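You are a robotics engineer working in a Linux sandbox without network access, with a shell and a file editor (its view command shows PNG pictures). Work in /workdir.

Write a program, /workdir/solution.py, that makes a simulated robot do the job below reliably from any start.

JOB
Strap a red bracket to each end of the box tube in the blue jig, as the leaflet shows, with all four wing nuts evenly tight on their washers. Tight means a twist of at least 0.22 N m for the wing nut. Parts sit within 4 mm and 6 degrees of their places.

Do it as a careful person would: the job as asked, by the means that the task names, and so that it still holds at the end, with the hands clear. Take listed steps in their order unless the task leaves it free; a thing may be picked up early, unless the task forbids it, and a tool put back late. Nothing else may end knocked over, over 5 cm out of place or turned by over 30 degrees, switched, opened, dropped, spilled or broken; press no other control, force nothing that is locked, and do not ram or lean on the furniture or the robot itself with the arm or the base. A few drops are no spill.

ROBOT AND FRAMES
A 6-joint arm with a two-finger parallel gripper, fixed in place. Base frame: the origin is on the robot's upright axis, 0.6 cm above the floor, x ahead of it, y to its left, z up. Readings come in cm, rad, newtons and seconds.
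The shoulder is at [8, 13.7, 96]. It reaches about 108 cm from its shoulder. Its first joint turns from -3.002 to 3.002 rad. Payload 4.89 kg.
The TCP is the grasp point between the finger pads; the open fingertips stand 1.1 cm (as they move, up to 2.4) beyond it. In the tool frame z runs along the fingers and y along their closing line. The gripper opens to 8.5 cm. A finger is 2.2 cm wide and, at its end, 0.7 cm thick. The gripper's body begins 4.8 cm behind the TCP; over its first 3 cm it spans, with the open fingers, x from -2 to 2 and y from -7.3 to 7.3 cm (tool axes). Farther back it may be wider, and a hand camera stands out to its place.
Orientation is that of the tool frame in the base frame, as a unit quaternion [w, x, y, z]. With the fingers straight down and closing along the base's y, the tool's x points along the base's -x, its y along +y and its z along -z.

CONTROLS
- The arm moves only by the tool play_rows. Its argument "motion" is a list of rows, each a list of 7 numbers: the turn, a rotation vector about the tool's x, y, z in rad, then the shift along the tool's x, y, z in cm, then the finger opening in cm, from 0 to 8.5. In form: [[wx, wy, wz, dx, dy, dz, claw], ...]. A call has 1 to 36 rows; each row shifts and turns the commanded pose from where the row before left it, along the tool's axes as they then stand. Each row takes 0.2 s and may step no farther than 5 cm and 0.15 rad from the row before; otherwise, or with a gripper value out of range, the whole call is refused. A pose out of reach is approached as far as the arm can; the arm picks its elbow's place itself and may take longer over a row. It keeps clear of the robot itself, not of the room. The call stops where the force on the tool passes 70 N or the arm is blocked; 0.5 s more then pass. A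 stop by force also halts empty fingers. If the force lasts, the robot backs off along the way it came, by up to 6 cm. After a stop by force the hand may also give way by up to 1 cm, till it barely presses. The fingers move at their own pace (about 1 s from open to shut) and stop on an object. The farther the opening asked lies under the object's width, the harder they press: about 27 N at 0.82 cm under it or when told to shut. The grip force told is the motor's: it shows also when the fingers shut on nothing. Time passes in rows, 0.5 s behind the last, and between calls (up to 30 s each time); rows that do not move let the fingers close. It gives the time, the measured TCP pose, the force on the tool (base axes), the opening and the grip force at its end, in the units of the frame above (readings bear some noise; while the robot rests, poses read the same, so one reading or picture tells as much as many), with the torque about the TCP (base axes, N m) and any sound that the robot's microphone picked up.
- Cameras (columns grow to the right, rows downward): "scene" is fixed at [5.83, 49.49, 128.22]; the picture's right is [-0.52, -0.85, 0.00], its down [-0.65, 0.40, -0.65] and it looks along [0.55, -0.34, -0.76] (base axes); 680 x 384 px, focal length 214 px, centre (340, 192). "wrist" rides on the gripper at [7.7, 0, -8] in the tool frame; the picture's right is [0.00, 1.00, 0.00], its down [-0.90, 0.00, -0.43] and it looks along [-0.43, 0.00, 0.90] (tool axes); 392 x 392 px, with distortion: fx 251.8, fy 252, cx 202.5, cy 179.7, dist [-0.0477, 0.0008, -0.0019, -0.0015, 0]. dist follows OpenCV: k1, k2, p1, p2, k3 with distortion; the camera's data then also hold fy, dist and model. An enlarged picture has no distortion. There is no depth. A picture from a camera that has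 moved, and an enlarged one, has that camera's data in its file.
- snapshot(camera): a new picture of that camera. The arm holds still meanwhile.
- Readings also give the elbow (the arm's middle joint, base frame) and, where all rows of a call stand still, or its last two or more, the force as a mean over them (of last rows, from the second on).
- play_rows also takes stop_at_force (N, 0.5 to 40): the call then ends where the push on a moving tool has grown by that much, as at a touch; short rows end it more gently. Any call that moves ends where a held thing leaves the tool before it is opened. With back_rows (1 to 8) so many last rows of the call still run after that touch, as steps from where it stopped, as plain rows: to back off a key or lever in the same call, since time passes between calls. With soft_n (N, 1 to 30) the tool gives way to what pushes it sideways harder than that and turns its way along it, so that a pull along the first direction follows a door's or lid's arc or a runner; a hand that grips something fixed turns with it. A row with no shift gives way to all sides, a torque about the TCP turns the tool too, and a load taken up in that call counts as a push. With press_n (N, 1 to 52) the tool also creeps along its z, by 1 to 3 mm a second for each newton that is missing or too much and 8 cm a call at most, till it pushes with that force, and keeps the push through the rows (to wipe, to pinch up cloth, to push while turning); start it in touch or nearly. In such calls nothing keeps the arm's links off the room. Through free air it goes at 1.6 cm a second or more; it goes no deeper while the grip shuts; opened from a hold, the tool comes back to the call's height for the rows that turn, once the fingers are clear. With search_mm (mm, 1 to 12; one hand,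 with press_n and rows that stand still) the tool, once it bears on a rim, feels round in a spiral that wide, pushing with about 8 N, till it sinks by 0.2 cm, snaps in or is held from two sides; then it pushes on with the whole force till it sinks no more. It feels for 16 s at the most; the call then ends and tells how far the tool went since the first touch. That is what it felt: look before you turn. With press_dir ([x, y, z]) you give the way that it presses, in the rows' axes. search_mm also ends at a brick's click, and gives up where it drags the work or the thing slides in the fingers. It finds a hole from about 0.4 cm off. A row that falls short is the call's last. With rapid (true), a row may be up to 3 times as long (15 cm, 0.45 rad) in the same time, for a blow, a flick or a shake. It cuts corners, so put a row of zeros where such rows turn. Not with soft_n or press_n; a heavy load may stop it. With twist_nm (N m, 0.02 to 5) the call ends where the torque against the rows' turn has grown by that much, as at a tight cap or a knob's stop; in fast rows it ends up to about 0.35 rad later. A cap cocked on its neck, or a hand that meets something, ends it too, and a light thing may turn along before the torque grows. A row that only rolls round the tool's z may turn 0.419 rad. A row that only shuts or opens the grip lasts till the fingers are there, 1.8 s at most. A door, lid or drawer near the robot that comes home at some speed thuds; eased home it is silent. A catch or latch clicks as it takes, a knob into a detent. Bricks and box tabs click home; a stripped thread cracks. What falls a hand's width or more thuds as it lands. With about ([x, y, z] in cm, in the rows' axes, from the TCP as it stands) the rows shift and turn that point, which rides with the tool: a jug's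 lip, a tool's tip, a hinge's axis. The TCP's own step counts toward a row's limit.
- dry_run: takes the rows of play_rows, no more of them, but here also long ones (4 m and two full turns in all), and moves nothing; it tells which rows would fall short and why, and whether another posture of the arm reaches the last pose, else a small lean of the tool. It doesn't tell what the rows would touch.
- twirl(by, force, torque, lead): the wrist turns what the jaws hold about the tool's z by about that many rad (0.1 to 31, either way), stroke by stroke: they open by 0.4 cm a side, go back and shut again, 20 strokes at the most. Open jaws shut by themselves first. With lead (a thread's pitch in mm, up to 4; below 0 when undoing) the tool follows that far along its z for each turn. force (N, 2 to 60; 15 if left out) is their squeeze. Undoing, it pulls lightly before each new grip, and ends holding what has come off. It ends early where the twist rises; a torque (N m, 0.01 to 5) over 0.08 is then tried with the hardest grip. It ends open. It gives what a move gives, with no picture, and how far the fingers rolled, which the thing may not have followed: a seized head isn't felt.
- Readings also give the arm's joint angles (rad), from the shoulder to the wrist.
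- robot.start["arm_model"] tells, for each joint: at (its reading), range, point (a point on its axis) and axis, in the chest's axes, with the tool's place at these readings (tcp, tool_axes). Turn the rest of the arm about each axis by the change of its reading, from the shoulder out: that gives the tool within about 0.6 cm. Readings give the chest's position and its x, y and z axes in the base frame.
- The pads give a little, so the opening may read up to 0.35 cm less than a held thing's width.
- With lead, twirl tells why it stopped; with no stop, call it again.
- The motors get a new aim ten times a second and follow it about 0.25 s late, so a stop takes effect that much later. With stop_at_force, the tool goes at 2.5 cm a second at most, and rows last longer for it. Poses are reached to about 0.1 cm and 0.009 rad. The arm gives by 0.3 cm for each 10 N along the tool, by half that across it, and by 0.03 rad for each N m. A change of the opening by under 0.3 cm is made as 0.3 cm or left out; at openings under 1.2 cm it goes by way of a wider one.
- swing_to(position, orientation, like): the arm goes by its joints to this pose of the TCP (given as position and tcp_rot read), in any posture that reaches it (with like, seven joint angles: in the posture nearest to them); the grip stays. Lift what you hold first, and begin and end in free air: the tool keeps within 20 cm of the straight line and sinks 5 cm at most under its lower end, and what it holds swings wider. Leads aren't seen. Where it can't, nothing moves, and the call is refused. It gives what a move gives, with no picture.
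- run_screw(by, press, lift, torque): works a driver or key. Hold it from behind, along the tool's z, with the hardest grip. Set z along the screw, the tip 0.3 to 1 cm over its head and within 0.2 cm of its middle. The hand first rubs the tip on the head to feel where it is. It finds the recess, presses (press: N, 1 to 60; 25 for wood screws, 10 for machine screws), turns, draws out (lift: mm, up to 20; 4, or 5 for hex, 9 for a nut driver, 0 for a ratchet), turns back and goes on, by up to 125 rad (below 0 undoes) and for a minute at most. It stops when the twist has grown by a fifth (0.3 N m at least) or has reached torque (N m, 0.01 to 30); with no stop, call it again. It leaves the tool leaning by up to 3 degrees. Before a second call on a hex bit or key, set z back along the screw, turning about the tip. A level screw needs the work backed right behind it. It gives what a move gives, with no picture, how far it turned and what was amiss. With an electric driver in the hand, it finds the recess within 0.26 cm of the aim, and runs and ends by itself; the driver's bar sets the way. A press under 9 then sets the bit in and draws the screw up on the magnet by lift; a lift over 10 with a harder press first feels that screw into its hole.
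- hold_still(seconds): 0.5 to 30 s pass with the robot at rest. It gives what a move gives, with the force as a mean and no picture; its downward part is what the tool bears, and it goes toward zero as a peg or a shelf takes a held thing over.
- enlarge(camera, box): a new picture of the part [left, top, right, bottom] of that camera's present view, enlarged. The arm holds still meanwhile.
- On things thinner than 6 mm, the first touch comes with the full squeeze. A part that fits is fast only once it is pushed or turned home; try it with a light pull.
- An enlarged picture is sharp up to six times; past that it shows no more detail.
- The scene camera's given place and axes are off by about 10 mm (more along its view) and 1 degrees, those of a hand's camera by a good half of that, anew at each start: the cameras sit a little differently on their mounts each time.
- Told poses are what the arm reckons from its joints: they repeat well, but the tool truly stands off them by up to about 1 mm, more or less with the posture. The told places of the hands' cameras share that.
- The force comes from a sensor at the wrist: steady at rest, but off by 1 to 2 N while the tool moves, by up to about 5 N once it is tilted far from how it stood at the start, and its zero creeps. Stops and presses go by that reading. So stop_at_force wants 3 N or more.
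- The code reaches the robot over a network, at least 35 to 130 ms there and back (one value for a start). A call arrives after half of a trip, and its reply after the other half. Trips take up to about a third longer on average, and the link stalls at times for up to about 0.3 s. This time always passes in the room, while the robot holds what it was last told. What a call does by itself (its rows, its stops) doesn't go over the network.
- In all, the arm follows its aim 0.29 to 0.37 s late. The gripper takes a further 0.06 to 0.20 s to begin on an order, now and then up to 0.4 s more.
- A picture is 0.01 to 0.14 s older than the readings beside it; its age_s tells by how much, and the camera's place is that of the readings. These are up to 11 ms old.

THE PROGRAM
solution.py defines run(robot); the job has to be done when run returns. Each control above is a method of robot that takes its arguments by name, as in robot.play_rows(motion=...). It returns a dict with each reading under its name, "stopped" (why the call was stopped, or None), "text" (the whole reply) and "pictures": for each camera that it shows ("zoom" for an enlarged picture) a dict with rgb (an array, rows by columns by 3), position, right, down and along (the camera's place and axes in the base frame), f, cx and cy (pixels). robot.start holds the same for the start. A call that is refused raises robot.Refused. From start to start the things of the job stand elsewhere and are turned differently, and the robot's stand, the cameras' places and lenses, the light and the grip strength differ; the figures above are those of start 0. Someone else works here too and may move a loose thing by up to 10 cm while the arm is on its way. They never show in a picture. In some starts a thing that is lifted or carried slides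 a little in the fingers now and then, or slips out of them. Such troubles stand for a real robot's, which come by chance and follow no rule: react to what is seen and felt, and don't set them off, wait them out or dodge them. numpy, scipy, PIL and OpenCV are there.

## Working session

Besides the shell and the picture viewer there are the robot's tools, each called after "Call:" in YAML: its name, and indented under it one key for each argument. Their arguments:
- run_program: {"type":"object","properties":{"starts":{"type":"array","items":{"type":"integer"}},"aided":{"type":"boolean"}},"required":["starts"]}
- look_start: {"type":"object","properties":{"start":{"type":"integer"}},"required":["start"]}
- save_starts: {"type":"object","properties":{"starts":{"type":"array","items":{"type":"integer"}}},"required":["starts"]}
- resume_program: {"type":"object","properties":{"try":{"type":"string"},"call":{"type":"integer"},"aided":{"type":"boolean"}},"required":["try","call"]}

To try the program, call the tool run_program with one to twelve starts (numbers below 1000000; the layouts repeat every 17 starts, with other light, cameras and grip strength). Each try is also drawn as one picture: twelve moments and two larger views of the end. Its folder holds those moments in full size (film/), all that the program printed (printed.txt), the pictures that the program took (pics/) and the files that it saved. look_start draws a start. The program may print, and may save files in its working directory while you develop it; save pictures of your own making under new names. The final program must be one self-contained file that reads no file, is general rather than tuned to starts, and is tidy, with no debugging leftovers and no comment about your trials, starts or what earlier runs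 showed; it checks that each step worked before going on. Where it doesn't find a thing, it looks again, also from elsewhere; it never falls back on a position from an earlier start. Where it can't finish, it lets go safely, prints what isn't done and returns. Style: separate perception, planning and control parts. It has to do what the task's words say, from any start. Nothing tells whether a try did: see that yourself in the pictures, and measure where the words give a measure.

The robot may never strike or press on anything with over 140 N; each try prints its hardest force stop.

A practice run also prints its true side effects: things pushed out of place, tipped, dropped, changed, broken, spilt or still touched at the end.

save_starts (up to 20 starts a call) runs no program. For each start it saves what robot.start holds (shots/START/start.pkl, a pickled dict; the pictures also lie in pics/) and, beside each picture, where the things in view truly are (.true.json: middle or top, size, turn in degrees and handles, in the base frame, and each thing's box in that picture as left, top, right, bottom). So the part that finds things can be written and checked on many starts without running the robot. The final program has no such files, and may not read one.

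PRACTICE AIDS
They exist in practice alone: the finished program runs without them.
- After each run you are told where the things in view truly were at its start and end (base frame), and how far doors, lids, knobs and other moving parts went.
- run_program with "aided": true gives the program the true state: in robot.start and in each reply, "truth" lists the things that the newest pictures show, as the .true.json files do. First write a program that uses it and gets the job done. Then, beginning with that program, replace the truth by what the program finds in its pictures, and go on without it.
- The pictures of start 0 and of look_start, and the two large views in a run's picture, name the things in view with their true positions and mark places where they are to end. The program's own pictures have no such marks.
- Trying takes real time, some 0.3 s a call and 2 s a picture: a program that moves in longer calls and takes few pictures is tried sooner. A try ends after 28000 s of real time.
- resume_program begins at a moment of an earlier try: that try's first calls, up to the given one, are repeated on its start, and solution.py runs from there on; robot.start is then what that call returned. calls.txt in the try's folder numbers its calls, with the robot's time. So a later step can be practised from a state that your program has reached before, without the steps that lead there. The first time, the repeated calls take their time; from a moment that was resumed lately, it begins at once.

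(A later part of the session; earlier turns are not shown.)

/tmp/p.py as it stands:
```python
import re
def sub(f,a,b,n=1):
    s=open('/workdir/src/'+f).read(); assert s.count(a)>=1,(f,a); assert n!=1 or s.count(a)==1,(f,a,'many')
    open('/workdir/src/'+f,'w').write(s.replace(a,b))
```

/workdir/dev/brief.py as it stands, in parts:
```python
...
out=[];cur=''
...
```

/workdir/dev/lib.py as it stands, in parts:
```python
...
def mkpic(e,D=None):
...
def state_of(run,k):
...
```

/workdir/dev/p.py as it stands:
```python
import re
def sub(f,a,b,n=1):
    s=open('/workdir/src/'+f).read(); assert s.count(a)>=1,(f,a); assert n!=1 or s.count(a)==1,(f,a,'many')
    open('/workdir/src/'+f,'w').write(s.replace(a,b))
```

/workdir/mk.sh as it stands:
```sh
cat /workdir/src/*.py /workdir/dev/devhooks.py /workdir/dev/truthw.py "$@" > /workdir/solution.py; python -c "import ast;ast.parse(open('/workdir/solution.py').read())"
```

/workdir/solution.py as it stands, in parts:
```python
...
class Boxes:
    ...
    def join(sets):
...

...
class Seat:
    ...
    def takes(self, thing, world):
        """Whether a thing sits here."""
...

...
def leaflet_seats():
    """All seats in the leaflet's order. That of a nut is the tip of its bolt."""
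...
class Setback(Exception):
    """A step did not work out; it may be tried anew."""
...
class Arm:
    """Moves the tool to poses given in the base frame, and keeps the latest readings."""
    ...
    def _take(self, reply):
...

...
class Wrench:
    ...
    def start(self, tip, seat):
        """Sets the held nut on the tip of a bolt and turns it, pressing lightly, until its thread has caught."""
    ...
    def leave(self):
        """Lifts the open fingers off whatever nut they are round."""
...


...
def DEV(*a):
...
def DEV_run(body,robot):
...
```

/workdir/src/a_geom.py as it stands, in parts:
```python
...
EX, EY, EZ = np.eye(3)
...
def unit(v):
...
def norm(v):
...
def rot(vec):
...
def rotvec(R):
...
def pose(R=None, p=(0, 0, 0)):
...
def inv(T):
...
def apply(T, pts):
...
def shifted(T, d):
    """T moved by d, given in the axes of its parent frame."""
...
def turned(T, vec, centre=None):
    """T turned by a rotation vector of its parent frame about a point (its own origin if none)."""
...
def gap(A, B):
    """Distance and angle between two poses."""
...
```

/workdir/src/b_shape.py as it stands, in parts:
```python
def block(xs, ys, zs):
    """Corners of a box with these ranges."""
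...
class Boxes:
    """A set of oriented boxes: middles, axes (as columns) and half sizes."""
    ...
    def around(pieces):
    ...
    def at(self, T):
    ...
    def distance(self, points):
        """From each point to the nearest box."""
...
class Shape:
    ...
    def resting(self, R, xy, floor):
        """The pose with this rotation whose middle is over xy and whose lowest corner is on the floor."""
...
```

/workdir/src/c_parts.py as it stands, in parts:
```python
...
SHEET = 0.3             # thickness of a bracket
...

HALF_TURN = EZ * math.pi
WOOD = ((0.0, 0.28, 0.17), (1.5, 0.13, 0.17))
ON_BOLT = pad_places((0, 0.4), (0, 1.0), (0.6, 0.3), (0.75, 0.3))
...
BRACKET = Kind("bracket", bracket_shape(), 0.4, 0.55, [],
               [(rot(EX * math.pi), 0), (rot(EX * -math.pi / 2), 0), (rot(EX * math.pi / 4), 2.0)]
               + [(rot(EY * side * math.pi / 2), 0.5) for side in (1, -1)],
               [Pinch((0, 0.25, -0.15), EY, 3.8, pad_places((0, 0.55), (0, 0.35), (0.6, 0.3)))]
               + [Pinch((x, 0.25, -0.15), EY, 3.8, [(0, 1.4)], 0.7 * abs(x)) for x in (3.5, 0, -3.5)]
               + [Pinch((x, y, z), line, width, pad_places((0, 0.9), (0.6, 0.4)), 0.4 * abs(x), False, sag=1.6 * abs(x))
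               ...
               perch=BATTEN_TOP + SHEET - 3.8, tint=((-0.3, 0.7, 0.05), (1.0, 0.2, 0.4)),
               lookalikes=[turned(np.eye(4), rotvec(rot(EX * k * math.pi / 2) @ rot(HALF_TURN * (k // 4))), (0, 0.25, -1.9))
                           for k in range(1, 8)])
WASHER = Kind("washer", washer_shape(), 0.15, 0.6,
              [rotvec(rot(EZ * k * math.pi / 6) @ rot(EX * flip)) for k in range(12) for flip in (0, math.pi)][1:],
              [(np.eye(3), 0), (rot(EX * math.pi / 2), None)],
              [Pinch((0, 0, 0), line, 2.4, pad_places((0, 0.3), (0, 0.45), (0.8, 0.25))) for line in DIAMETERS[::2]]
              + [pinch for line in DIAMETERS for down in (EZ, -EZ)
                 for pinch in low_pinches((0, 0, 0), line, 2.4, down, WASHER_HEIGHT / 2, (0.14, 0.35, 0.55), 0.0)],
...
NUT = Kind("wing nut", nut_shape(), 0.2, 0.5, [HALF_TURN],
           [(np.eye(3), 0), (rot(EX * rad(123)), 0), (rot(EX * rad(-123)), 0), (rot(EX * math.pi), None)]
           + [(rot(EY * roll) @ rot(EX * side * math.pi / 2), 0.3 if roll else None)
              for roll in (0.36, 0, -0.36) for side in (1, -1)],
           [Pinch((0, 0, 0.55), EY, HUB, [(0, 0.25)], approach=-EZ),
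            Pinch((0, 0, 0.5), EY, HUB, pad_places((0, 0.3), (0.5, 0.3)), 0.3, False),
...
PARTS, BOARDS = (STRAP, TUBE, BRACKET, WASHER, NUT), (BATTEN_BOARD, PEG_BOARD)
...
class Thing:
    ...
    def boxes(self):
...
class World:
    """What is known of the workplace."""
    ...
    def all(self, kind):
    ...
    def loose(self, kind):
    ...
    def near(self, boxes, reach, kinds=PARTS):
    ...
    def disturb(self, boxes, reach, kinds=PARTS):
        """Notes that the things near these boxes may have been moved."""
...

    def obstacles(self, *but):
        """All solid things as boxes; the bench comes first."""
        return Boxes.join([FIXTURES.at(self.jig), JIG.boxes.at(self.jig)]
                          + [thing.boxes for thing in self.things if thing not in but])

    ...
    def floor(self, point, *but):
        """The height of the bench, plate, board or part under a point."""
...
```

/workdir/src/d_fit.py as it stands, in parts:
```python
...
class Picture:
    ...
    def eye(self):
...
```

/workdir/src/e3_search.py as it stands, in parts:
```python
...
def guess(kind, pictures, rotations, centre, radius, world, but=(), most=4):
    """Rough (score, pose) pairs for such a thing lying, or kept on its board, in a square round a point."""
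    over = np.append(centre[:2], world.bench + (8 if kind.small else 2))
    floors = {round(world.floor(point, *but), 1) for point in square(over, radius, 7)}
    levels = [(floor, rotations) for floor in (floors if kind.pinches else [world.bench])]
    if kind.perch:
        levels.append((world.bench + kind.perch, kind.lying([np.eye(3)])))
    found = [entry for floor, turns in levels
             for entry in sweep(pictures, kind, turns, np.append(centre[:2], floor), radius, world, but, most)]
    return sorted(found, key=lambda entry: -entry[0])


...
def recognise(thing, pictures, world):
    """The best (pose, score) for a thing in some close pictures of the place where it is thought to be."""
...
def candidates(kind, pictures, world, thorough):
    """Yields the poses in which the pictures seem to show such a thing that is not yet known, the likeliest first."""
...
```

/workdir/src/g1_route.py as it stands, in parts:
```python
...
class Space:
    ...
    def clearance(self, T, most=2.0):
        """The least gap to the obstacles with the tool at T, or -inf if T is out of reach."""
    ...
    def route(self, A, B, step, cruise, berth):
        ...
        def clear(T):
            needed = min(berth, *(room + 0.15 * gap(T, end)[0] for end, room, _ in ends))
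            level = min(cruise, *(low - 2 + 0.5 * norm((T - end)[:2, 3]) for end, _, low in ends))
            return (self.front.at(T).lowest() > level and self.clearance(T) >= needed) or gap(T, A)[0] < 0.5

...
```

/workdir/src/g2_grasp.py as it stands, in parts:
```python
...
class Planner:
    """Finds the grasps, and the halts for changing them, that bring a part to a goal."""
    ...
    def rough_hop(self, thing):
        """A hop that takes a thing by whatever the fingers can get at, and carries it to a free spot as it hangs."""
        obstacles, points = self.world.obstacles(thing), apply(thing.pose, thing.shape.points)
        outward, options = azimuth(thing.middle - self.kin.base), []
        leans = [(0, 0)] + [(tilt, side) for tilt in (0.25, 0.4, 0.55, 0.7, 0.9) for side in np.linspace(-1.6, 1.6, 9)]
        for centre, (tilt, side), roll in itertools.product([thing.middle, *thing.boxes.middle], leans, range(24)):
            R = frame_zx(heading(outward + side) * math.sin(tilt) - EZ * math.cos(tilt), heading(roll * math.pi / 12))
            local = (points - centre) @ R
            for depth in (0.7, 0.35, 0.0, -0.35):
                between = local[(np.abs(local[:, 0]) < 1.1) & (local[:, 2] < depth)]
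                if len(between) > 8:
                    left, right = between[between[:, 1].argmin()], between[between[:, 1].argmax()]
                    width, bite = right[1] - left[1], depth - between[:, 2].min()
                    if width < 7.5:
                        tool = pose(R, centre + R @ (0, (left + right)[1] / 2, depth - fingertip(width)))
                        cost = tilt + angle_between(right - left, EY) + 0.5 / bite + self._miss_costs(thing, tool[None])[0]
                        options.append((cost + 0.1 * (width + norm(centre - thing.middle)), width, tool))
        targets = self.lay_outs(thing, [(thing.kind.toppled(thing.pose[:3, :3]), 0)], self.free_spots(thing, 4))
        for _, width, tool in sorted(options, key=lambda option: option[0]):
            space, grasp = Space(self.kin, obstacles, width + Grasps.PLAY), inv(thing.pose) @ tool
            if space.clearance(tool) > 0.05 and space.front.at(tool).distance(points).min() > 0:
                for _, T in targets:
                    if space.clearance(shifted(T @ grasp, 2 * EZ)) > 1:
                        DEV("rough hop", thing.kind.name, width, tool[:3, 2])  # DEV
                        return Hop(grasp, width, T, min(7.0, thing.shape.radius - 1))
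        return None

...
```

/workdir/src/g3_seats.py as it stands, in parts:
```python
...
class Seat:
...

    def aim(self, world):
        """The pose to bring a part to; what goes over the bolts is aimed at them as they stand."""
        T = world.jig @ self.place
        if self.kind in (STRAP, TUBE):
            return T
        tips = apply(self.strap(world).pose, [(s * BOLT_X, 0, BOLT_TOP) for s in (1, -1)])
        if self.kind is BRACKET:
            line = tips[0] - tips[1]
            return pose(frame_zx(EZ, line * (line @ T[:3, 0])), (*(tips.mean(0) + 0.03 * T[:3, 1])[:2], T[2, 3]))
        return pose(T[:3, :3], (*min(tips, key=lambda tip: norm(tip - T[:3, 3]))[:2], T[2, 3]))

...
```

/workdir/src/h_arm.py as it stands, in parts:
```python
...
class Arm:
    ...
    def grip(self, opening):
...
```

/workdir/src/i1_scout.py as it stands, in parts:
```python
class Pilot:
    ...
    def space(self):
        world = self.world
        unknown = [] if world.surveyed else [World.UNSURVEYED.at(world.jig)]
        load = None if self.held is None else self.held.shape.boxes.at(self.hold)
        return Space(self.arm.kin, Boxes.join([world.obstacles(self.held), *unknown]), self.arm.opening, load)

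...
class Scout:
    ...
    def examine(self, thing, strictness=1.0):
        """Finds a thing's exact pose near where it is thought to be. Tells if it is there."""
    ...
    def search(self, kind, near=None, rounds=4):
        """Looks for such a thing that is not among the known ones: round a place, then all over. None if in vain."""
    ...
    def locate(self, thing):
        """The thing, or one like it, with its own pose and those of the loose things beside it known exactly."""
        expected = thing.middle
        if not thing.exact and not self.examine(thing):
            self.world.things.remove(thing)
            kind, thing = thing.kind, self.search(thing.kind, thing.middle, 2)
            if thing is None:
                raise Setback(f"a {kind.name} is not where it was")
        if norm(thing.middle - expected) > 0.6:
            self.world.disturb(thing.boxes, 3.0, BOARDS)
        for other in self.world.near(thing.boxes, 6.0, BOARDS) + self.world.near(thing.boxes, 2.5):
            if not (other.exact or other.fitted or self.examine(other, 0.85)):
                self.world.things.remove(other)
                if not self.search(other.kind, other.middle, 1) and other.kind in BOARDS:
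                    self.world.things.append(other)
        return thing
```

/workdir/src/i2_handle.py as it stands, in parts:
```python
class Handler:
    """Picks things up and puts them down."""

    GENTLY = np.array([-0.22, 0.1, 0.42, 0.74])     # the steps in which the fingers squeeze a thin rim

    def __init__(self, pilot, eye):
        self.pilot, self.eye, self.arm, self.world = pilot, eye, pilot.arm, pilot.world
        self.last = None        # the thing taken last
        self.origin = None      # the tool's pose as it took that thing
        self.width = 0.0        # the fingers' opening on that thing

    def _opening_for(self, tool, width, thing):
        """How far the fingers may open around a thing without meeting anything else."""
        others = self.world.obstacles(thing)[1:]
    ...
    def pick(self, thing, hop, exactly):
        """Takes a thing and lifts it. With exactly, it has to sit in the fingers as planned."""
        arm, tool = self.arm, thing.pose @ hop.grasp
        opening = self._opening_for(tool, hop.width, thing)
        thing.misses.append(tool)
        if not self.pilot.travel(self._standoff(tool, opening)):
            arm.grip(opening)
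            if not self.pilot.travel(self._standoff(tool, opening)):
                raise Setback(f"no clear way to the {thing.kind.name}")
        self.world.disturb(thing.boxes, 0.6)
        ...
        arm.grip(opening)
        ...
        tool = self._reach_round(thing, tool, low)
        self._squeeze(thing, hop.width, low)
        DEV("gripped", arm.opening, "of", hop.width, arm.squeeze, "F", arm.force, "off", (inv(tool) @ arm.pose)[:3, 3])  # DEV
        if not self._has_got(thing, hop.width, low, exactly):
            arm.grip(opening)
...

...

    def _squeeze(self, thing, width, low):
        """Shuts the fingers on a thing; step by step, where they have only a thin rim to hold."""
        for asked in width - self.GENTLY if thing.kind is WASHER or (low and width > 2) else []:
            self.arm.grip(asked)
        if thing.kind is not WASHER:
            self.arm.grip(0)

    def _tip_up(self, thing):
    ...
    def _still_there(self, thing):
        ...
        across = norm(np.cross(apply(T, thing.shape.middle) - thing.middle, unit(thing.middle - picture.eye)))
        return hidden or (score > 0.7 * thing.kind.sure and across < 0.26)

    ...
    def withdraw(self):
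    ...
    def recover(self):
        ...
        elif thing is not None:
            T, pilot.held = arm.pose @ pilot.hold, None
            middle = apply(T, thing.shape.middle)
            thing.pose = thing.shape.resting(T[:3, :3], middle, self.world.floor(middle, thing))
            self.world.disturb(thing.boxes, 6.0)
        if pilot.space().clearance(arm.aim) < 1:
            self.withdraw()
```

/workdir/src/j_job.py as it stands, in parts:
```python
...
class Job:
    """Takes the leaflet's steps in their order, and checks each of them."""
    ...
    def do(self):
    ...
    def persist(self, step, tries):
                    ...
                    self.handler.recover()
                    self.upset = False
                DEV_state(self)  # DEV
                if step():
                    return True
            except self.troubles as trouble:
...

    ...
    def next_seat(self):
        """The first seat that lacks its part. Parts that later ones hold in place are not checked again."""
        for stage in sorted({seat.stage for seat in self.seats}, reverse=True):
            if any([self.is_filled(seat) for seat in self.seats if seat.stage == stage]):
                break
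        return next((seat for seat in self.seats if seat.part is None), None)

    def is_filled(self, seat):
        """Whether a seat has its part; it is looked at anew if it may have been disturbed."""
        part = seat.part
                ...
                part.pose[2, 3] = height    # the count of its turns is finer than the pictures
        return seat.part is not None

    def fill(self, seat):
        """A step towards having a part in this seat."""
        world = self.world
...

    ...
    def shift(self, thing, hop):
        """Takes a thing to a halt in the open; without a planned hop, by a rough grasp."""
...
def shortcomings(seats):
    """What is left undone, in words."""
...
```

View /workdir/v/a.png

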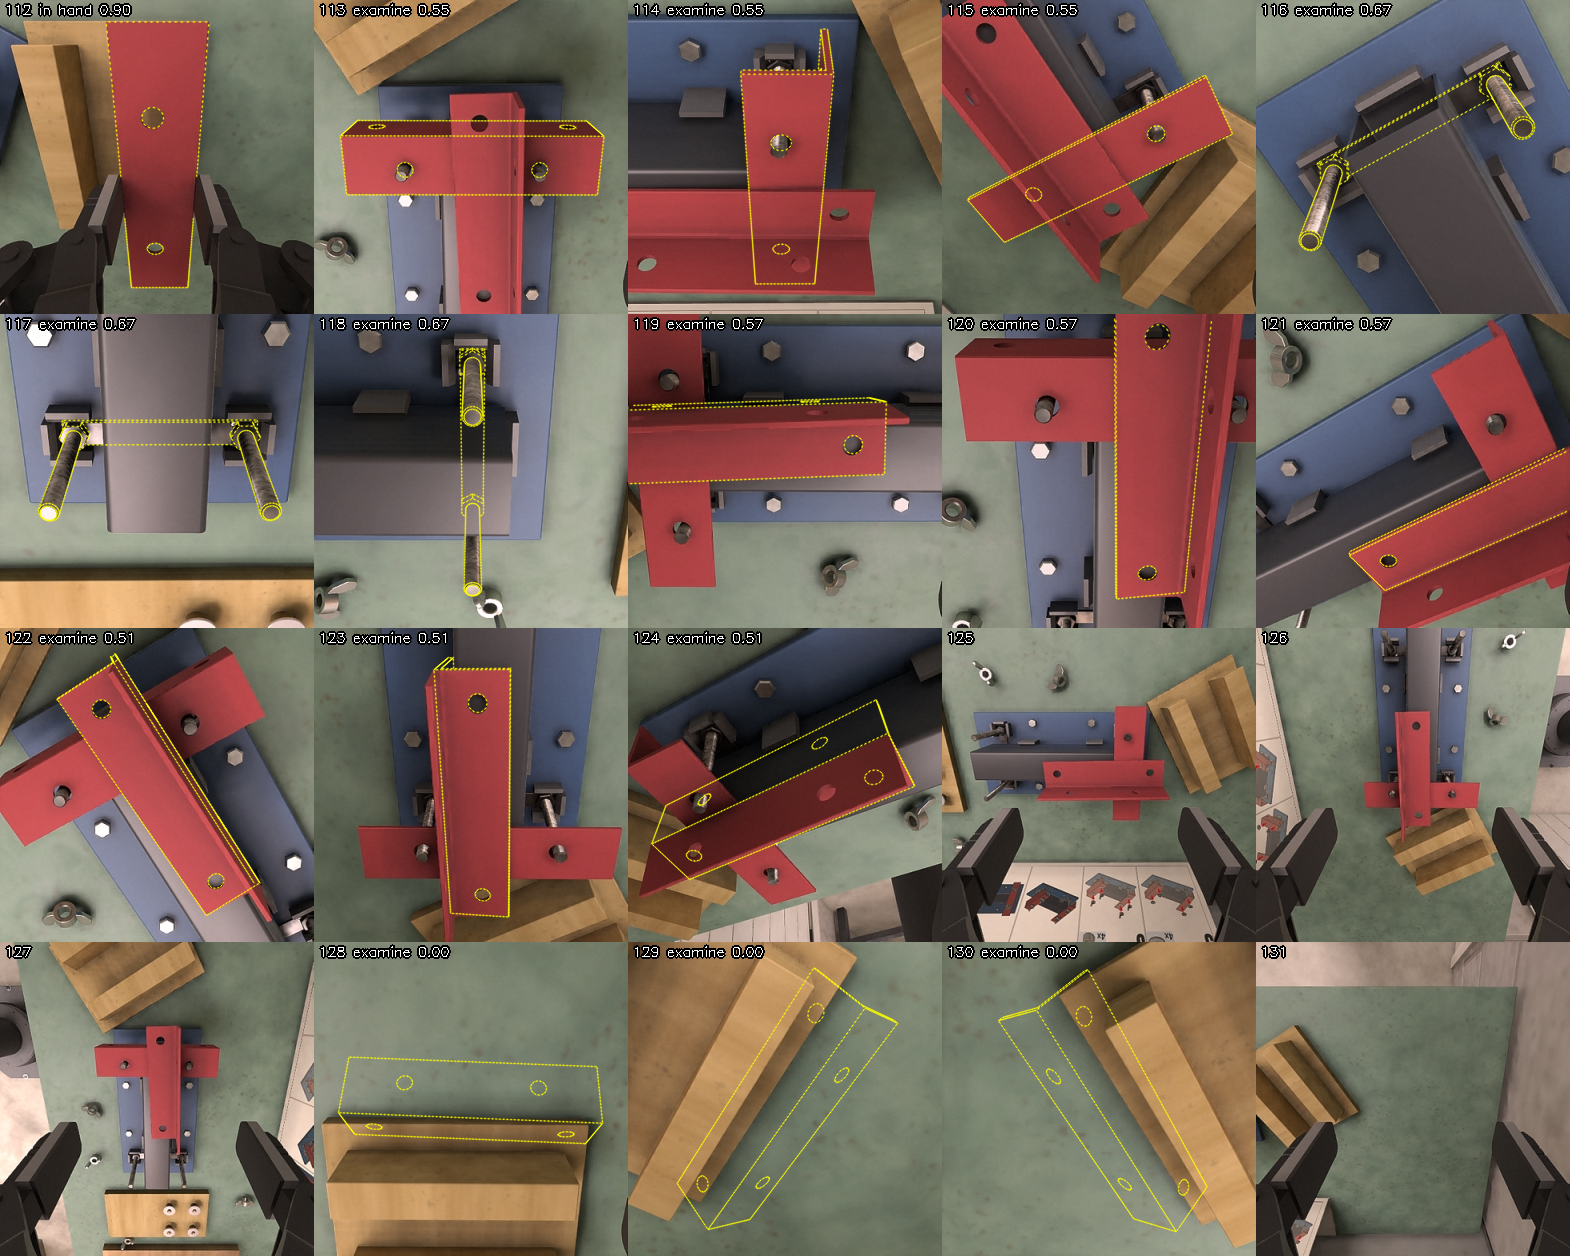

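```bash
cd /workdir && grep -n "surveyed\|UNSURVEYED" src/*.py dev/*.py | cut -c1-140; cat dev/resume.py; cat dev/brief.py; python - <<'E'
exec(open('/workdir/dev/p.py').read())
sub('g1_route.py',"or gap(T, A)[0] < 0.5","or np.dot(gap(T, A), (1, 10)) < 0.5")
sub('i2_handle.py',"score > 0.7 * thing.kind.sure and across < 0.26","score > 0.9 * thing.kind.sure and across < 0.26")
sub('i2_handle.py','''        self._squeeze(thing, hop.width, low)
''','''        self._squeeze(thing, hop.width, low, exactly)
''')
sub('i2_handle.py','''    def _squeeze(self, thing, width, low):
        """Shuts the fingers on a thing; step by step, where they have only a thin rim to hold."""
        for asked in width - self.GENTLY if thing.kind is WASHER or (low and width > 2) else []:
            self.arm.grip(asked)
        if thing.kind is not WASHER:
            self.arm.grip(0)
''','''    def _squeeze(self, thing, width, low, exactly):
        """Shuts the fingers on a thing; step by step, and no harder than needed, where it could spring out."""
        arm, steps = self.arm, np.arange(width + 0.22, -0.32, -0.32)
        if thing.kind is NUT and not exactly:
            for asked in steps:
                arm.grip(asked)
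                if arm.squeeze > 14 and arm.opening > asked + 0.2:
                    return
        elif thing.kind is WASHER or (low and width > 2):
            for asked in steps[:4]:
                arm.grip(asked)
        if thing.kind is not WASHER:
            arm.grip(0)
''')
sub('i2_handle.py','''    GENTLY = np.array([-0.22, 0.1, 0.42, 0.74])     # the steps in which the fingers squeeze a thin rim

''','')
sub('c_parts.py','''               lookalikes=[turned(np.eye(4), rotvec(rot(EX * k * math.pi / 2) @ rot(HALF_TURN * (k // 4))), (0, 0.25, -1.9))
                           for k in range(1, 8)])''','''               lookalikes=bracket_lookalikes())''')
sub('c_parts.py','''HALF_TURN = EZ * math.pi
''','''def bracket_lookalikes():
    """The changes of a bracket's pose that leave its outline, or one of its two flanges, where it was."""
    flanges = [pose(None, (0, 0.25, -SHEET / 2)), pose(rot(EX * math.pi / 2), (0, 2.15 - SHEET / 2, -1.9))]
    changes = [a @ pose(rot(math.pi * axis)) @ inv(b) for a in flanges for b in flanges for axis in (0 * EX, EX, EY, EZ)]
    changes += [turned(np.eye(4), math.pi * axis, (0, 0.25, -1.9)) for axis in (EX, unit(EY - EZ))]
    return [T for k, T in enumerate(changes) if k and all(max(gap(T, other)) > 0.1 for other in changes[:k])]


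HALF_TURN = EZ * math.pi
''')
sub('e3_search.py',"(8 if kind.small else 2)","(8 if kind.small or any(thing.fitted for thing in world.things) else 2)")
sub('g2_grasp.py',"if space.clearance(tool) > 0.05 and space.front.at(tool).distance(points).min() > 0:","""way_in = all(space.clearance(shifted(tool, -back * tool[:3, 2])) > 0.05 for back in (0, 1.5, 5))
            if way_in and space.front.at(tool).distance(points).min() > 0:""")
E
python - <<'E'
exec(open('/workdir/dev/lib.py').read())
print(len(BRACKET.lookalikes))
L,S,W,kin=state_of('039_start64',11)
th=W.loose(BRACKET)[0]; t=time.time()
T,s=recognise(th,[mkpic(L['pics'][i]) for i in (119,120,121)],W); print(s,apply(inv(W.jig),apply(T,th.shape.middle)),time.time()-t)
W.things.remove(th); t=time.time()
for T in itertools.islice(candidates(BRACKET,[mkpic(L['pics'][i]) for i in (125,126,127)],W,True),3): pass
print(time.time()-t)
L,S,W,kin=state_of('039_start65',1); P=Planner(kin,W)
for n in W.all(NUT)[:]:
    print(apply(inv(W.jig),n.middle)); P.rough_hop(n)
E
```

```text
src/c_parts.py:274:    # Until the bench has been surveyed, parts may lie anywhere on it and the leaflet anywhere along its back.
src/c_parts.py:275:    UNSURVEYED = Boxes.around([block((-58, 34), (-20, 34), (-PLATE, 6)), block((-40, 34), (17, 34), (0, 14)),
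src/c_parts.py:279:        self.jig, self.things, self.surveyed = jig, [], False
src/i1_scout.py:10:        unknown = [] if world.surveyed else [World.UNSURVEYED.at(world.jig)]
src/i1_scout.py:69:        world.things, world.surveyed = [], False
src/i1_scout.py:82:        world.surveyed = True
src/j_job.py:61:            raise Impasse("the workplace could not be surveyed")
dev/lib.py:63:    L=load(run); S=[e for e in L['events'] if e['name']=='state'][k]; W=ev_world(S); W.surveyed=True
dev/resume.py:5:    job=Job(robot,leaflet_seats()); job.scout.eye.correction=DEVSTATE['D']; W=job.world; W.surveyed=True
dev/t_nuts.py:5:    L=survey_log(s); J=L['J']; W=truth_world(uniq(L['things']),J); W.surveyed=True; kin=Kinematics(pickle.load(open(f'/workd
dev/t_plan.py:6:    L=survey_log(s); J=L['J']; W=truth_world(uniq(L['things']),J); W.surveyed=True; kin=Kinematics(pickle.load(open(f'/workd
def DEV_resume(robot):
    global sight_jig
    sight_jig=lambda a,e: DEVSTATE['jig']
    DEVLOG['base']=DEVSTATE['call']
    job=Job(robot,leaflet_seats()); job.scout.eye.correction=DEVSTATE['D']; W=job.world; W.surveyed=True
    job.arm.claw=DEVSTATE['claw']; job.arm.aim=DEVSTATE['aim']
    K={k.name:k for k in list(globals().values()) if isinstance(k,Kind)}
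    W.things=[Thing(K[n],T) for n,T in DEVSTATE['world']]
    for t,(e,f,m) in zip(W.things,DEVSTATE['flags']): t.exact,t.fitted,t.misses=e,f,m
    for s,k in zip(job.seats,DEVSTATE['seats']): s.part=None if k is None else W.things[k]
    def prep():
        passed=[]
        if not any(s.part for s in job.seats): job.persist(lambda: job.clear_nut(passed),16)
    job.prepare=prep
    return job
def body(robot): DEV_resume(robot).do()
def run(robot): DEV_run(body,robot)
import sys,re
# brief.py run [until-regex]: one line per state
out=[];cur=''
for l in open(f'/workdir/runs/{sys.argv[1]}/log.txt'):
    if len(sys.argv)>2 and re.search(sys.argv[2],l): break
    m=re.match(r'\[(-?\d+)\|(\d+)\] +(.*)',l)
    if not m: continue
    t=m[3]; w=t.split()
    def err():
        e=re.search(r'truth-fit \[(.*?)\]',t)
        d=sum(float(x)**2 for x in e[1].split())**.5 if e else 0
        return f'!{d:.2f}' if d>.22 else ''
    if t.startswith('state'): out.append(cur); cur=f'{w[1]}@{m[1]} {float(w[3]):.0f}s:'
    elif t.startswith('====='): cur+=' '+''.join(x[0].upper() for x in w[1:-2] if x!='wing')+w[-2]
    elif w[0]=='TIGHT': cur+=f' T{float(w[-3]):.2f}@{float(w[-1]):.1f}'
    elif t.startswith('examine'): cur+=' '+re.match(r'examine (?:wing )?(.*?) at',t)[1].replace(' 0.','.')+err()+(f"/{float(re.search(r'tilt (\S+)',t)[1]):.0f}" if 'nut' in t or 'strap' in t else '')
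    elif t.startswith('in hand'): cur+=' h'+re.search(r' 0(\.\d+) at',t)[1]+err()
    elif t.startswith('last look'): cur+=' l'+re.search(r' 0(\.\d+) at',t)[1]
    elif t.startswith('plan'): cur+=' '+t[t.index('['):].replace(' ','')
    elif t.startswith('height'): cur+=f' H{float(w[1]):.2f}'
    elif t.startswith('first stroke'): cur+=f' sunk{w[3]}'
    elif t.startswith('gripped'): cur+=f' g{float(w[1]):.2f}'
    elif w[0] in('SETBACK','rough','pull','SNUG','TIGHT','real','Traceback','CHECK'): cur+=' '+t[:70]
    elif t.startswith('>>') and not re.search('torque grew|push on|push grew',t): cur+=' '+t[13:90]
print('\n'.join(out+[cur]))
15
recognise bracket lying 0.7219656078883002
0.7219656078883002 [-6.252  0.936  8.385] 8.535184860229492
candidate bracket 1.2148262869969728 [-29.8  -6.8  -0.7]
candidate bracket 1.1727559557460974 [-6.3  0.9  8.5]
41.52461051940918
[29.086 -5.798  1.245]
rough hop wing nut 3.797461706116743 [ 0.  0. -1.]
[-2.291 14.541 -0.11 ]
rough hop wing nut 1.8365658577714479 [-0.073  0.236 -0.969]
[15.151 -7.889  0.045]
rough hop wing nut 3.6339895494806838 [ 0.  0. -1.]
[8.34  9.13  1.311]
rough hop wing nut 3.795991899346765 [ 0.  0. -1.]
```

```bash
cd /workdir && python - <<'E'
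exec(open('/workdir/dev/p.py').read())
sub('c_parts.py','''        self.jig, self.things, self.surveyed = jig, [], False
''','''        self.jig, self.things = jig, []
        self.doubtful = [self.UNSURVEYED]   # room, in the jig's frame, that may hold things whose place is not known
''')
sub('c_parts.py','''    def obstacles(self, *but):
''','''    def note_fall(self, thing, T):
        """Notes that a thing has fallen from this pose: it lies somewhere below, and may have struck others."""
        middle = apply(T, thing.shape.middle)
        thing.pose = thing.shape.resting(T[:3, :3], middle, self.floor(middle, thing))
        if thing.kind.small:
            self.disturb(thing.boxes, 6.0)
        else:
            x, y, _ = apply(inv(self.jig), middle)
            self.disturb(thing.boxes, 12.0, PARTS + BOARDS)
            self.doubtful.append(Boxes.around([block((x - 18, x + 18), (y - 18, y + 18), (0, 11))]))

    def obstacles(self, *but):
''')
sub('i1_scout.py',"unknown = [] if world.surveyed else [World.UNSURVEYED.at(world.jig)]","unknown = [room.at(world.jig) for room in world.doubtful]")
sub('i1_scout.py',"world.things, world.surveyed = [], False","world.things, world.doubtful = [], [World.UNSURVEYED]")
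sub('i1_scout.py',"        world.surveyed = True\n","        world.doubtful = []\n")
sub('i1_scout.py','''        if norm(thing.middle - expected) > 0.6:
''','''        self.world.doubtful = []
        if norm(thing.middle - expected) > 0.6:
''')
sub('i2_handle.py','''            T, pilot.held = arm.pose @ pilot.hold, None
            middle = apply(T, thing.shape.middle)
            thing.pose = thing.shape.resting(T[:3, :3], middle, self.world.floor(middle, thing))
            self.world.disturb(thing.boxes, 6.0)
        if pilot.space().clearance(arm.aim) < 1:
            self.withdraw()
''','''            pilot.held = None
            self.world.note_fall(thing, arm.pose @ pilot.hold)
        for _ in range(3):
            if pilot.space().clearance(arm.aim) < 1:
                self.withdraw()
''')
sub('g3_seats.py','''    def aim(self, world):
''','''    def holds_down(self, other):
        """Whether this seat has a part that keeps another seat's part in its place."""
        apart = norm((self.place - other.place)[:2, 3])
        return self.part is not None and self.stage > other.stage and apart < max(s.kind.shape.radius for s in (self, other))

    def aim(self, world):
''')
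sub('j_job.py','''        for stage in sorted({seat.stage for seat in self.seats}, reverse=True):
            if any([self.is_filled(seat) for seat in self.seats if seat.stage == stage]):
                break
''','''        for seat in reversed(self.seats):
            if not any(later.holds_down(seat) for later in self.seats):
                self.check(seat)
''')
sub('j_job.py','''    def is_filled(self, seat):
        """Whether a seat has its part; it is looked at anew if it may have been disturbed."""''','''    def check(self, seat):
        """Looks whether a seat still has its part, if that may have been disturbed."""''')
sub('j_job.py','''        return seat.part is not None

    def fill''','''
    def fill''')
sub('j_job.py',"self.is_filled(seat)","self.check(seat)")
E
sed -i 's/W.surveyed=True/W.doubtful=[]/' dev/*.py; sed -n '/def advance/,/def tighten_round/p' src/j_job.py
```

```text
    def advance(self):
        """Does the next thing that the assembly needs. Tells if it needs nothing more."""
        seat = self.next_seat()
        if seat is None:
            return self.tighten_round()
        DEV("=====", seat.name, self.arm.reply["time_s"])  # DEV
        seat.tries += 1
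        if seat.tries > self.TRIES:
            raise Impasse(f"the {seat.name} could not be put in place")
        self.fill(seat)
        return False

    def next_seat(self):
        """The first seat that lacks its part. Parts that later ones hold in place are not checked again."""
        for seat in reversed(self.seats):
            if not any(later.holds_down(seat) for later in self.seats):
                self.check(seat)
        return next((seat for seat in self.seats if seat.part is None), None)

    def check(self, seat):
        """Looks whether a seat still has its part, if that may have been disturbed."""
        part = seat.part
        if part and not part.exact:
            height = part.pose[2, 3]
            if not (self.scout.examine(part, 0.8) and seat.takes(part, self.world)):
                part.fitted, part.exact, seat.part = False, False, None
            elif part.kind is NUT:
                part.pose[2, 3] = height    # the count of its turns is finer than the pictures

    def fill(self, seat):
        """A step towards having a part in this seat."""
        world = self.world
        if seat.kind not in (STRAP, TUBE) and not seat.strap(world).exact:
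            self.scout.examine(seat.strap(world), 0.8)
        thing = self.fetch(seat)
        if not seat.takes(thing, world):
            hop = self.plan(thing, seat)
            if hop is None or not hop.last:
                return self.shift(thing, hop)
            self.handler.pick(thing, hop, True)
            if thing.kind is NUT:
                self.wrench.start(hop.target, seat)
            else:
                self.handler.insert(hop.target, seat)
                self.scout.examine(thing)
        if thing.exact and seat.takes(thing, world):
            seat.part, thing.fitted = thing, True
            if thing.kind is NUT:
                self.wrench.run_down(thing)

    def fetch(self, seat):
        """A loose part for a seat, looked at closely: one that is in it already, the one last handled, or the nearest."""
        world = self.world
        loose = world.loose(seat.kind) or [self.scout.search(seat.kind)]
        if loose[0] is None:
            raise Impasse(f"no loose {seat.kind.name} was found")
        return self.scout.locate(min(loose, key=lambda thing: (
            not seat.takes(thing, world), thing is not self.handler.last, norm(thing.middle - seat.aim(world)[:3, 3]))))

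    def plan(self, thing, seat):
        """The next hop of a thing on its way to a seat; None if there is none, or if such hops keep failing."""
        planner, goals = self.planner, seat.goals(self.world)
        if len(thing.misses) % 4 == 3 and thing.kind is not WASHER:
            return None
        if thing.kind is NUT:
            return planner.next_hop(thing, goals, []) or planner.hop_to_stand(thing)
        return (planner.next_hop(thing, goals, planner.free_spots(thing, 3))
                or planner.next_hop(thing, goals, planner.free_spots(thing, 8)))

    def shift(self, thing, hop):
        """Takes a thing to a halt in the open; without a planned hop, by a rough grasp."""
        hop = hop or self.planner.rough_hop(thing)
        if hop is None:
            self.world.disturb(thing.boxes, 6.0, (thing.kind, *BOARDS))
            thing.misses.clear()
            raise Setback(f"there is no way to get hold of the {thing.kind.name}")
        self.handler.pick(thing, hop, False)
        self.handler.lay(hop)

    def tighten_round(self):
```

```bash
cd /workdir && sed -i 's/W.doubtful=\[\]/W.surveyed=True/' dev/*.py && python - <<'E'
exec(open('/workdir/dev/p.py').read())
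sub('c_parts.py','''        self.jig, self.things = jig, []
        self.doubtful = [self.UNSURVEYED]   # room, in the jig's frame, that may hold things whose place is not known
''','''        self.jig, self.things, self.surveyed = jig, [], False
        self.fallen = None      # a thing that has left the fingers and has not been looked for yet
''')
sub('c_parts.py','''        thing.pose = thing.shape.resting(T[:3, :3], middle, self.floor(middle, thing))
        if thing.kind.small:
            self.disturb(thing.boxes, 6.0)
        else:
            x, y, _ = apply(inv(self.jig), middle)
            self.disturb(thing.boxes, 12.0, PARTS + BOARDS)
            self.doubtful.append(Boxes.around([block((x - 18, x + 18), (y - 18, y + 18), (0, 11))]))
''','''        self.fallen, thing.pose = thing, thing.shape.resting(T[:3, :3], middle, self.floor(middle, thing))
        self.disturb(thing.boxes, *((6.0, PARTS) if thing.kind.small else (10.0, PARTS + BOARDS)))

    def doubtful(self):
        """The room that may hold things whose places are not known."""
        if not self.surveyed:
            return self.UNSURVEYED.at(self.jig)
        if self.fallen is None or self.fallen.kind.small:
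            return Boxes.around([])
        return Boxes.around([block((-18, 18), (-18, 18), (0, 11.5)) + (*self.fallen.middle[:2], self.bench)])
''')
sub('i1_scout.py',"        unknown = [room.at(world.jig) for room in world.doubtful]\n","")
sub('i1_scout.py',"[world.obstacles(self.held), *unknown]","[world.obstacles(self.held), world.doubtful()]")
sub('i1_scout.py',"world.things, world.doubtful = [], [World.UNSURVEYED]","world.things, world.surveyed = [], False")
sub('i1_scout.py',"        world.doubtful = []\n        before","        world.surveyed = True\n        before")
sub('i1_scout.py','''        expected = thing.middle
        if not thing.exact and not self.examine(thing):
            self.world.things.remove(thing)
            kind, thing = thing.kind, self.search(thing.kind, thing.middle, 2)
            if thing is None:
                raise Setback(f"a {kind.name} is not where it was")
        self.world.doubtful = []
''','''        kind, expected = thing.kind, thing.middle
        if not thing.exact and not self.examine(thing):
            self.world.things.remove(thing)
            thing = self.search(kind, expected, 2)
        self.world.fallen = None
        if thing is None:
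            raise Setback(f"a {kind.name} is not where it was")
''')
sub('j_job.py','''                    self.upset = False
''','''                    self.upset = False
                if self.world.fallen in self.world.things:
                    self.scout.locate(self.world.fallen)
''')
sub('j_job.py','''        self.fill(seat)
        return False
''','''        try:
            self.fill(seat)
        finally:
            self.doubt_washer()
        return False

    def doubt_washer(self):
        """Has the washer looked at again on which the next nut is to go; that bears out all that is under it."""
        seat = next((seat for seat in self.seats if seat.part is None), None)
        if seat is not None and seat.kind is NUT:
            self.world.disturb(NUT.shape.boxes.at(self.world.jig @ seat.place), 1.0, [WASHER])
''')
sub('j_job.py','''        if not seat.takes(thing, world):
            hop = self.plan(thing, seat)
''','''        if not seat.takes(thing, world):
            for other in self.hindrances(thing, seat):
                return self.shift(self.scout.locate(other), None)
            hop = self.plan(thing, seat)
''')
sub('j_job.py','''    def plan(self, thing, seat):
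''','''    def hindrances(self, thing, seat):
        """The other loose parts that lie on a thing, or in its seat."""
        poses = [shifted(T, up * EZ) for T in (thing.pose, seat.aim(self.world)) for up in (0.3, 1.5, 4.0)]
        above = Boxes.join([thing.shape.boxes.at(T) for T in poses])
        return [other for other in self.world.near(above, 0.0) if other is not thing and not other.fitted]

    def plan(self, thing, seat):
''')
E
cat > dev/x12.py <<'E'
# drop injection: lets go of things in mid-route (aided experiments only)
DEV_follow=Arm.follow
def body(robot):
    job=Job(robot,leaflet_seats()); rng=np.random.default_rng(int(abs(robot.start['position'][0])*1000+abs(job.world.jig[0,3])*1000))
    left=dict(DEV_DROPS)
    def follow(arm,poses):
        th=job.pilot.held
        if th is not None and left.get(th.kind.name,0)>0 and not job.upset and rng.random()<0.6:
            left[th.kind.name]-=1; k=int(rng.integers(0,min(len(poses),32))); part=[arm.aim,*poses[:k+3]]
            steps=[inv(a)@b for a,b in itertools.pairwise(part)]
            rows=np.array([[*rotvec(D[:3,:3]),*D[:3,3],arm.claw if i<k else min(8.5,arm.opening+1.2)] for i,D in enumerate(steps)]+[[0]*6+[min(8.5,arm.opening+1.2)]])
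            arm._take(robot.play_rows(motion=rows.round(6).tolist(),rapid=True)); arm.aim=arm.pose; arm.grip(arm.claw)
            DEV('CHECK injected drop of',th.kind.name,apply(inv(job.world.jig),arm.pose[:3,3]).round())
            raise Setback('injected drop')
        return DEV_follow(arm,poses)
    Arm.follow=follow
    job.tighten_round=lambda: True
    job.wrench.run_down=lambda nut: job.wrench.leave()
    job.seats[:]=job.seats[:DEV_UPTO]
    try: job.do()
    finally: print(shortcomings(job.seats))
def run(robot): DEV_run(body,robot)
DEV_DROPS={'strap':2,'tube':2,'bracket':4}; DEV_UPTO=5
E
sh mk.sh dev/x12.py; python -m pyflakes solution.py 2>/dev/null | head
```

```text
(no output)
```

Call:
run_program:
  starts: [15,16,3,4]
  aided: true

```text
start 15: the program ran to its end; ended at 2257 s after 1138 calls; force stops 0; side effects: rail tube was dropped, not set down; rail strap1 was dropped, not set down; rail bracket1 was dropped, not set down; picture: runs/040_start15/film.png
truly, at the start (base frame, cm): box tube middle [26.9, 79.3, 77.8], turned -171.0 degrees; black bolt strap middle [54.5, 61.7, 75.3], turned -44.0 degrees; red angle bracket middle [32.4, 63.1, 78.6], turned -137.0 degrees; large washer middle [65.5, 32.0, 77.1], turned -135.0 degrees; black bolt strap middle [66.8, 48.5, 75.3], turned -45.0 degrees; red angle bracket middle [37.5, 57.6, 78.6], turned -137.0 degrees; large washer middle [69.0, 35.5, 77.1], turned -135.0 degrees; wing nut middle [58.2, 20.0, 75.7], turned -179.0 degrees; wing nut middle [47.4, 33.0, 75.6], turned 25.0 degrees; wing nut middle [76.9, 42.0, 75.6], turned 142.0 degrees; wing nut middle [52.7, 23.9, 75.6], turned -122.0 degrees; batten board middle [34.6, 60.8, 77.5], turned -47.0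 degrees
truly, at the end (base frame, cm): box tube middle [51.5, 46.6, 78.8], turned 134.0 degrees; black bolt strap middle [45.0, 53.4, 79.2], turned 44.0 degrees; red angle bracket middle [32.3, 63.3, 78.6], turned -137.0 degrees; large washer middle [65.5, 32.0, 77.1], turned -135.0 degrees; large washer middle [69.7, 27.8, 77.1], turned -135.0 degrees; black bolt strap middle [57.9, 39.8, 79.2], turned 44.0 degrees; red angle bracket middle [40.3, 54.7, 76.7], turned -136.0 degrees; large washer middle [69.0, 35.5, 77.1], turned -135.0 degrees; large washer middle [73.3, 31.3, 77.1], turned -135.0 degrees; wing nut middle [58.2, 20.0, 75.7], turned -179.0 degrees; wing nut middle [43.7, 37.9, 75.8], turned -137.0 degrees; wing nut middle [76.9, 42.0, 75.6], turned 142.0 degrees; wing nut middle [52.7, 23.9, 75.6], turned -122.0 degrees; peg board middle [65.8, 28.1, 76.1], turned -45.0 degrees; leaflet middle [69.8, 65.3, 89.5], turned -45.0 degrees; batten board middle [34.4, 61.0, 77.5], turned -47.0 degrees
Setback: the strap has been moved.
Setback: injected drop.
Setback: injected drop.
Setback: the strap has been moved.
Setback: injected drop.
Setback: injected drop.
Setback: injected drop.
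Setback: the bracket has been moved.
Setback: injected drop.
Setback: the fingers met something on their way round the bracket.
Setback: the fingers met something on their way round the bracket.
Setback: the fingers met something on their way round the bracket.
Setback: the fingers met something on their way round the bracket.
Setback: the fingers met something on their way round the bracket.
Setback: the fingers met something on their way round the bracket.
Setback: the fingers met something on their way round the bracket.
Setback: the fingers met something on their way round the bracket.
Setback: the fingers met something on their way round the bracket.
Setback: the fingers met something on their way round the bracket.
Setback: the fingers met something on their way round the bracket.
Setback: the fingers met something on their way round the bracket.
Setback: the fingers met something on their way round the bracket.
Setback: the fingers met something on their way round the bracket.
Setback: the fingers met something on their way round the bracket.
Setback: the fingers met something on their way round the bracket.
Setback: the fingers met something on their way round the bracket.
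Setback: the fingers met something on their way round the bracket.
Setback: the fingers met something on their way round the bracket.
Setback: the fingers met something on their way round the bracket.
['the left bracket is not in its place', 'the right bracket is not in its place']
e "solution.py", line 2499, in DEV_run
    try: body(DEV_Robot(robot))
         ~~~~^^^^^^^^^^^^^^^^^^
  File "solution.py", line 2560, in body
    try: job.do()
         ~~~~~~^^
  File "solution.py", line 2294, in do
    if not self.persist(self.advance, self.TRIES * len(self.seats)):
           ~~~~~~~~~~~~^^^^^^^^^^^^^^^^^^^^^^^^^^^^^^^^^^^^^^^^^^^^
  File "solution.py", line 2310, in persist
    if step():
       ~~~~^^
  File "solution.py", line 2351, in advance
    raise Impasse(f"the {seat.name} could not be put in place")
<run_path>.Impasse: the left bracket could not be put in place

start 16: the program ran to its end; ended at 1363 s after 728 calls; force stops 0; side effects: none; picture: runs/040_start16/film.png
truly, at the start (base frame, cm): box tube middle [12.8, 93.1, 77.2], turned 69.0 degrees; black bolt strap middle [48.0, 75.0, 74.7], turned -47.0 degrees; red angle bracket middle [25.0, 80.7, 78.0], turned -100.0 degrees; large washer middle [61.8, 46.7, 76.5], turned -117.0 degrees; large washer middle [67.2, 44.0, 76.5], turned -117.0 degrees; black bolt strap middle [57.9, 65.6, 74.7], turned -41.0 degrees; red angle bracket middle [32.4, 79.4, 78.0], turned -100.0 degrees; large washer middle [64.1, 51.2, 76.5], turned -117.0 degrees; large washer middle [69.5, 48.4, 76.5], turned -117.0 degrees; wing nut middle [67.2, 60.1, 75.0], turned 145.0 degrees; wing nut middle [48.2, 46.5, 75.0], turned 83.0 degrees; wing nut middle [43.9, 42.1, 75.0], turned 117.0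 degrees; wing nut middle [71.6, 43.4, 75.0], turned 51.0 degrees; peg board middle [63.4, 43.1, 75.5], turned -27.0 degrees; square picket middle [70.6, 27.9, 84.9], turned -38.0 degrees; square picket middle [73.4, 31.5, 84.9], turned -38.0 degrees
truly, at the end (base frame, cm): box tube middle [46.2, 59.3, 78.2], turned 143.0 degrees; black bolt strap middle [38.7, 65.0, 78.6], turned 53.0 degrees; red angle bracket middle [38.5, 65.2, 79.6], turned -127.0 degrees; large washer middle [61.8, 46.7, 76.5], turned -117.0 degrees; large washer middle [67.2, 44.0, 76.5], turned -117.0 degrees; black bolt strap middle [53.7, 53.6, 78.6], turned 53.0 degrees; red angle bracket middle [53.9, 53.3, 79.6], turned 53.0 degrees; large washer middle [64.1, 51.2, 76.5], turned -117.0 degrees; large washer middle [69.5, 48.4, 76.5], turned -117.0 degrees; wing nut middle [67.2, 60.1, 75.0], turned 145.0 degrees; wing nut middle [39.6, 49.8, 75.0], turned 145.0 degrees; wing nut middle [43.9, 42.1, 75.0], turned 117.0 degrees; wing nut middle [71.6, 43.4, 75.0], turned 51.0 degrees; leaflet middle [61.4, 80.5, 88.9], turned -38.0 degrees; batten board middle [28.1, 80.2, 76.9], turned -10.0 degrees; peg board middle [63.4, 43.1, 75.5], turned -27.0 degrees
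Setback: injected drop.
Setback: injected drop.
Setback: the fingers met something on their way round the bracket.
Setback: the fingers met something on their way round the bracket.
Setback: the fingers met something on their way round the bracket.
Setback: injected drop.
Setback: injected drop.
Setback: the bracket is caught on something.
Setback: injected drop.
Setback: the fingers met something on their way round the bracket.
Setback: the fingers met something on their way round the bracket.
Setback: injected drop.
[]

start 3: the program ran to its end; ended at 1277 s after 613 calls; force stops 0; side effects: none; picture: runs/040_start3/film.png
truly, at the start (base frame, cm): box tube middle [26.3, 80.8, 77.8], turned 124.0 degrees; black bolt strap middle [57.9, 62.0, 75.3], turned -39.0 degrees; red angle bracket middle [39.8, 70.1, 78.6], turned -135.0 degrees; large washer middle [78.9, 42.7, 77.1], turned -129.0 degrees; large washer middle [83.6, 38.9, 77.1], turned -129.0 degrees; black bolt strap middle [67.9, 54.8, 75.3], turned -27.0 degrees; red angle bracket middle [45.1, 64.8, 78.6], turned -135.0 degrees; large washer middle [82.1, 46.6, 77.1], turned -129.0 degrees; large washer middle [86.8, 42.8, 77.1], turned -129.0 degrees; wing nut middle [73.1, 20.0, 75.6], turned 92.0 degrees; wing nut middle [53.5, 35.6, 75.6], turned 19.0 degrees; wing nut middle [64.2, 44.6, 76.3], turned -45.0 degrees; wing nut middle [71.2, 57.3, 75.6], turned 134.0 degrees; batten board middle [42.1, 67.8, 77.5], turned -45.0 degrees
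truly, at the end (base frame, cm): box tube middle [57.5, 48.6, 78.8], turned 142.0 degrees; black bolt strap middle [50.2, 54.5, 79.3], turned 51.0 degrees; red angle bracket middle [65.0, 42.5, 80.2], turned 51.0 degrees; large washer middle [78.9, 42.7, 77.1], turned -129.0 degrees; large washer middle [83.6, 38.9, 77.1], turned -129.0 degrees; black bolt strap middle [64.8, 42.7, 79.3], turned -129.0 degrees; red angle bracket middle [50.0, 54.7, 80.2], turned -130.0 degrees; large washer middle [82.1, 46.6, 77.1], turned -129.0 degrees; large washer middle [86.8, 42.8, 77.1], turned -129.0 degrees; wing nut middle [55.2, 34.9, 75.8], turned 171.0 degrees; wing nut middle [49.5, 40.2, 75.5], turned -68.0 degrees; wing nut middle [66.0, 29.7, 75.6], turned 141.0 degrees; peg board middle [79.7, 38.8, 76.1], turned -39.0 degrees; leaflet middle [72.7, 72.0, 89.5], turned -39.0 degrees; batten board middle [42.1, 67.8, 77.5], turned -45.0 degrees; square picket middle [84.2, 20.3, 85.5], turned -39.0 degrees
Setback: injected drop.
Setback: injected drop.
Setback: injected drop.
[]

start 4: the program ran to its end; ended at 3267 s after 1486 calls; force stops 0; side effects: none; picture: runs/040_start4/film.png
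truly, at the start (base frame, cm): box tube middle [30.5, 78.9, 77.6], turned -126.0 degrees; black bolt strap middle [67.4, 68.6, 75.2], turned -21.0 degrees; red angle bracket middle [45.0, 77.6, 78.4], turned -143.0 degrees; large washer middle [79.9, 45.9, 76.9], turned -124.0 degrees; large washer middle [84.9, 42.6, 76.9], turned -124.0 degrees; black bolt strap middle [76.6, 60.5, 75.2], turned -42.0 degrees; red angle bracket middle [49.5, 71.7, 78.4], turned -143.0 degrees; large washer middle [87.7, 46.8, 76.9], turned -124.0 degrees; wing nut middle [60.1, 36.7, 75.5], turned 83.0 degrees; wing nut middle [76.0, 43.0, 76.7], turned -50.0 degrees; wing nut middle [92.5, 44.7, 75.3], turned 98.0 degrees; wing nut middle [92.7, 52.7, 75.5], turned 77.0 degrees
truly, at the end (base frame, cm): box tube middle [62.6, 55.7, 78.7], turned 139.0 degrees; black bolt strap middle [55.6, 61.8, 79.1], turned 49.0 degrees; red angle bracket middle [55.4, 61.9, 80.1], turned -131.0 degrees; large washer middle [81.5, 45.3, 76.9], turned -123.0 degrees; large washer middle [86.5, 42.1, 76.9], turned -123.0 degrees; black bolt strap middle [69.7, 49.5, 79.1], turned -131.0 degrees; red angle bracket middle [23.3, 76.8, 74.9], turned -165.0 degrees; large washer middle [84.2, 49.6, 76.9], turned -123.0 degrees; large washer middle [89.2, 46.3, 76.9], turned -123.0 degrees; wing nut middle [60.1, 36.7, 75.5], turned 83.0 degrees; wing nut middle [55.0, 46.2, 75.5], turned 41.0 degrees; wing nut middle [93.0, 44.4, 75.3], turned 92.0 degrees; wing nut middle [92.7, 52.7, 75.5], turned 77.0 degrees; batten board middle [46.5, 75.7, 77.3], turned -53.0 degrees; leaflet middle [77.2, 78.9, 89.4], turned -42.0 degrees; peg board middle [82.5, 41.7, 75.9], turned -33.0 degrees
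Setback: the wing nut slipped out of the fingers.
Setback: the strap has been moved.
Setback: injected drop.
Setback: injected drop.
Setback: the strap has been moved.
Setback: injected drop.
Setback: injected drop.
Setback: the tube has been moved.
Setback: injected drop.
Setback: injected drop.
Setback: a bracket is not where it was.
Setback: injected drop.
Setback: injected drop.
Setback: the bracket has been moved.
Setback: the fingers met something on their way round the bracket.
Setback: the fingers met something on their way round the bracket.
Setback: the fingers met something on their way round the bracket.
Setback: the fingers met something on their way round the bracket.
Setback: the fingers met something on their way round the bracket.
Setback: the bracket is caught on something.
Setback: the bracket is caught on something.
Setback: the fingers met something on their way round the bracket.
Setback: the fingers met something on their way round the bracket.
Setback: the fingers met something on their way round the bracket.
Setback: the fingers met something on their way round the bracket.
Setback: the bracket is caught on something.
['the right bracket is not in its place']
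 "solution.py", line 2499, in DEV_run
    try: body(DEV_Robot(robot))
         ~~~~^^^^^^^^^^^^^^^^^^
  File "solution.py", line 2560, in body
    try: job.do()
         ~~~~~~^^
  File "solution.py", line 2294, in do
    if not self.persist(self.advance, self.TRIES * len(self.seats)):
           ~~~~~~~~~~~~^^^^^^^^^^^^^^^^^^^^^^^^^^^^^^^^^^^^^^^^^^^^
  File "solution.py", line 2310, in persist
    if step():
       ~~~~^^
  File "solution.py", line 2351, in advance
    raise Impasse(f"the {seat.name} could not be put in place")
<run_path>.Impasse: the right bracket could not be put in place
```

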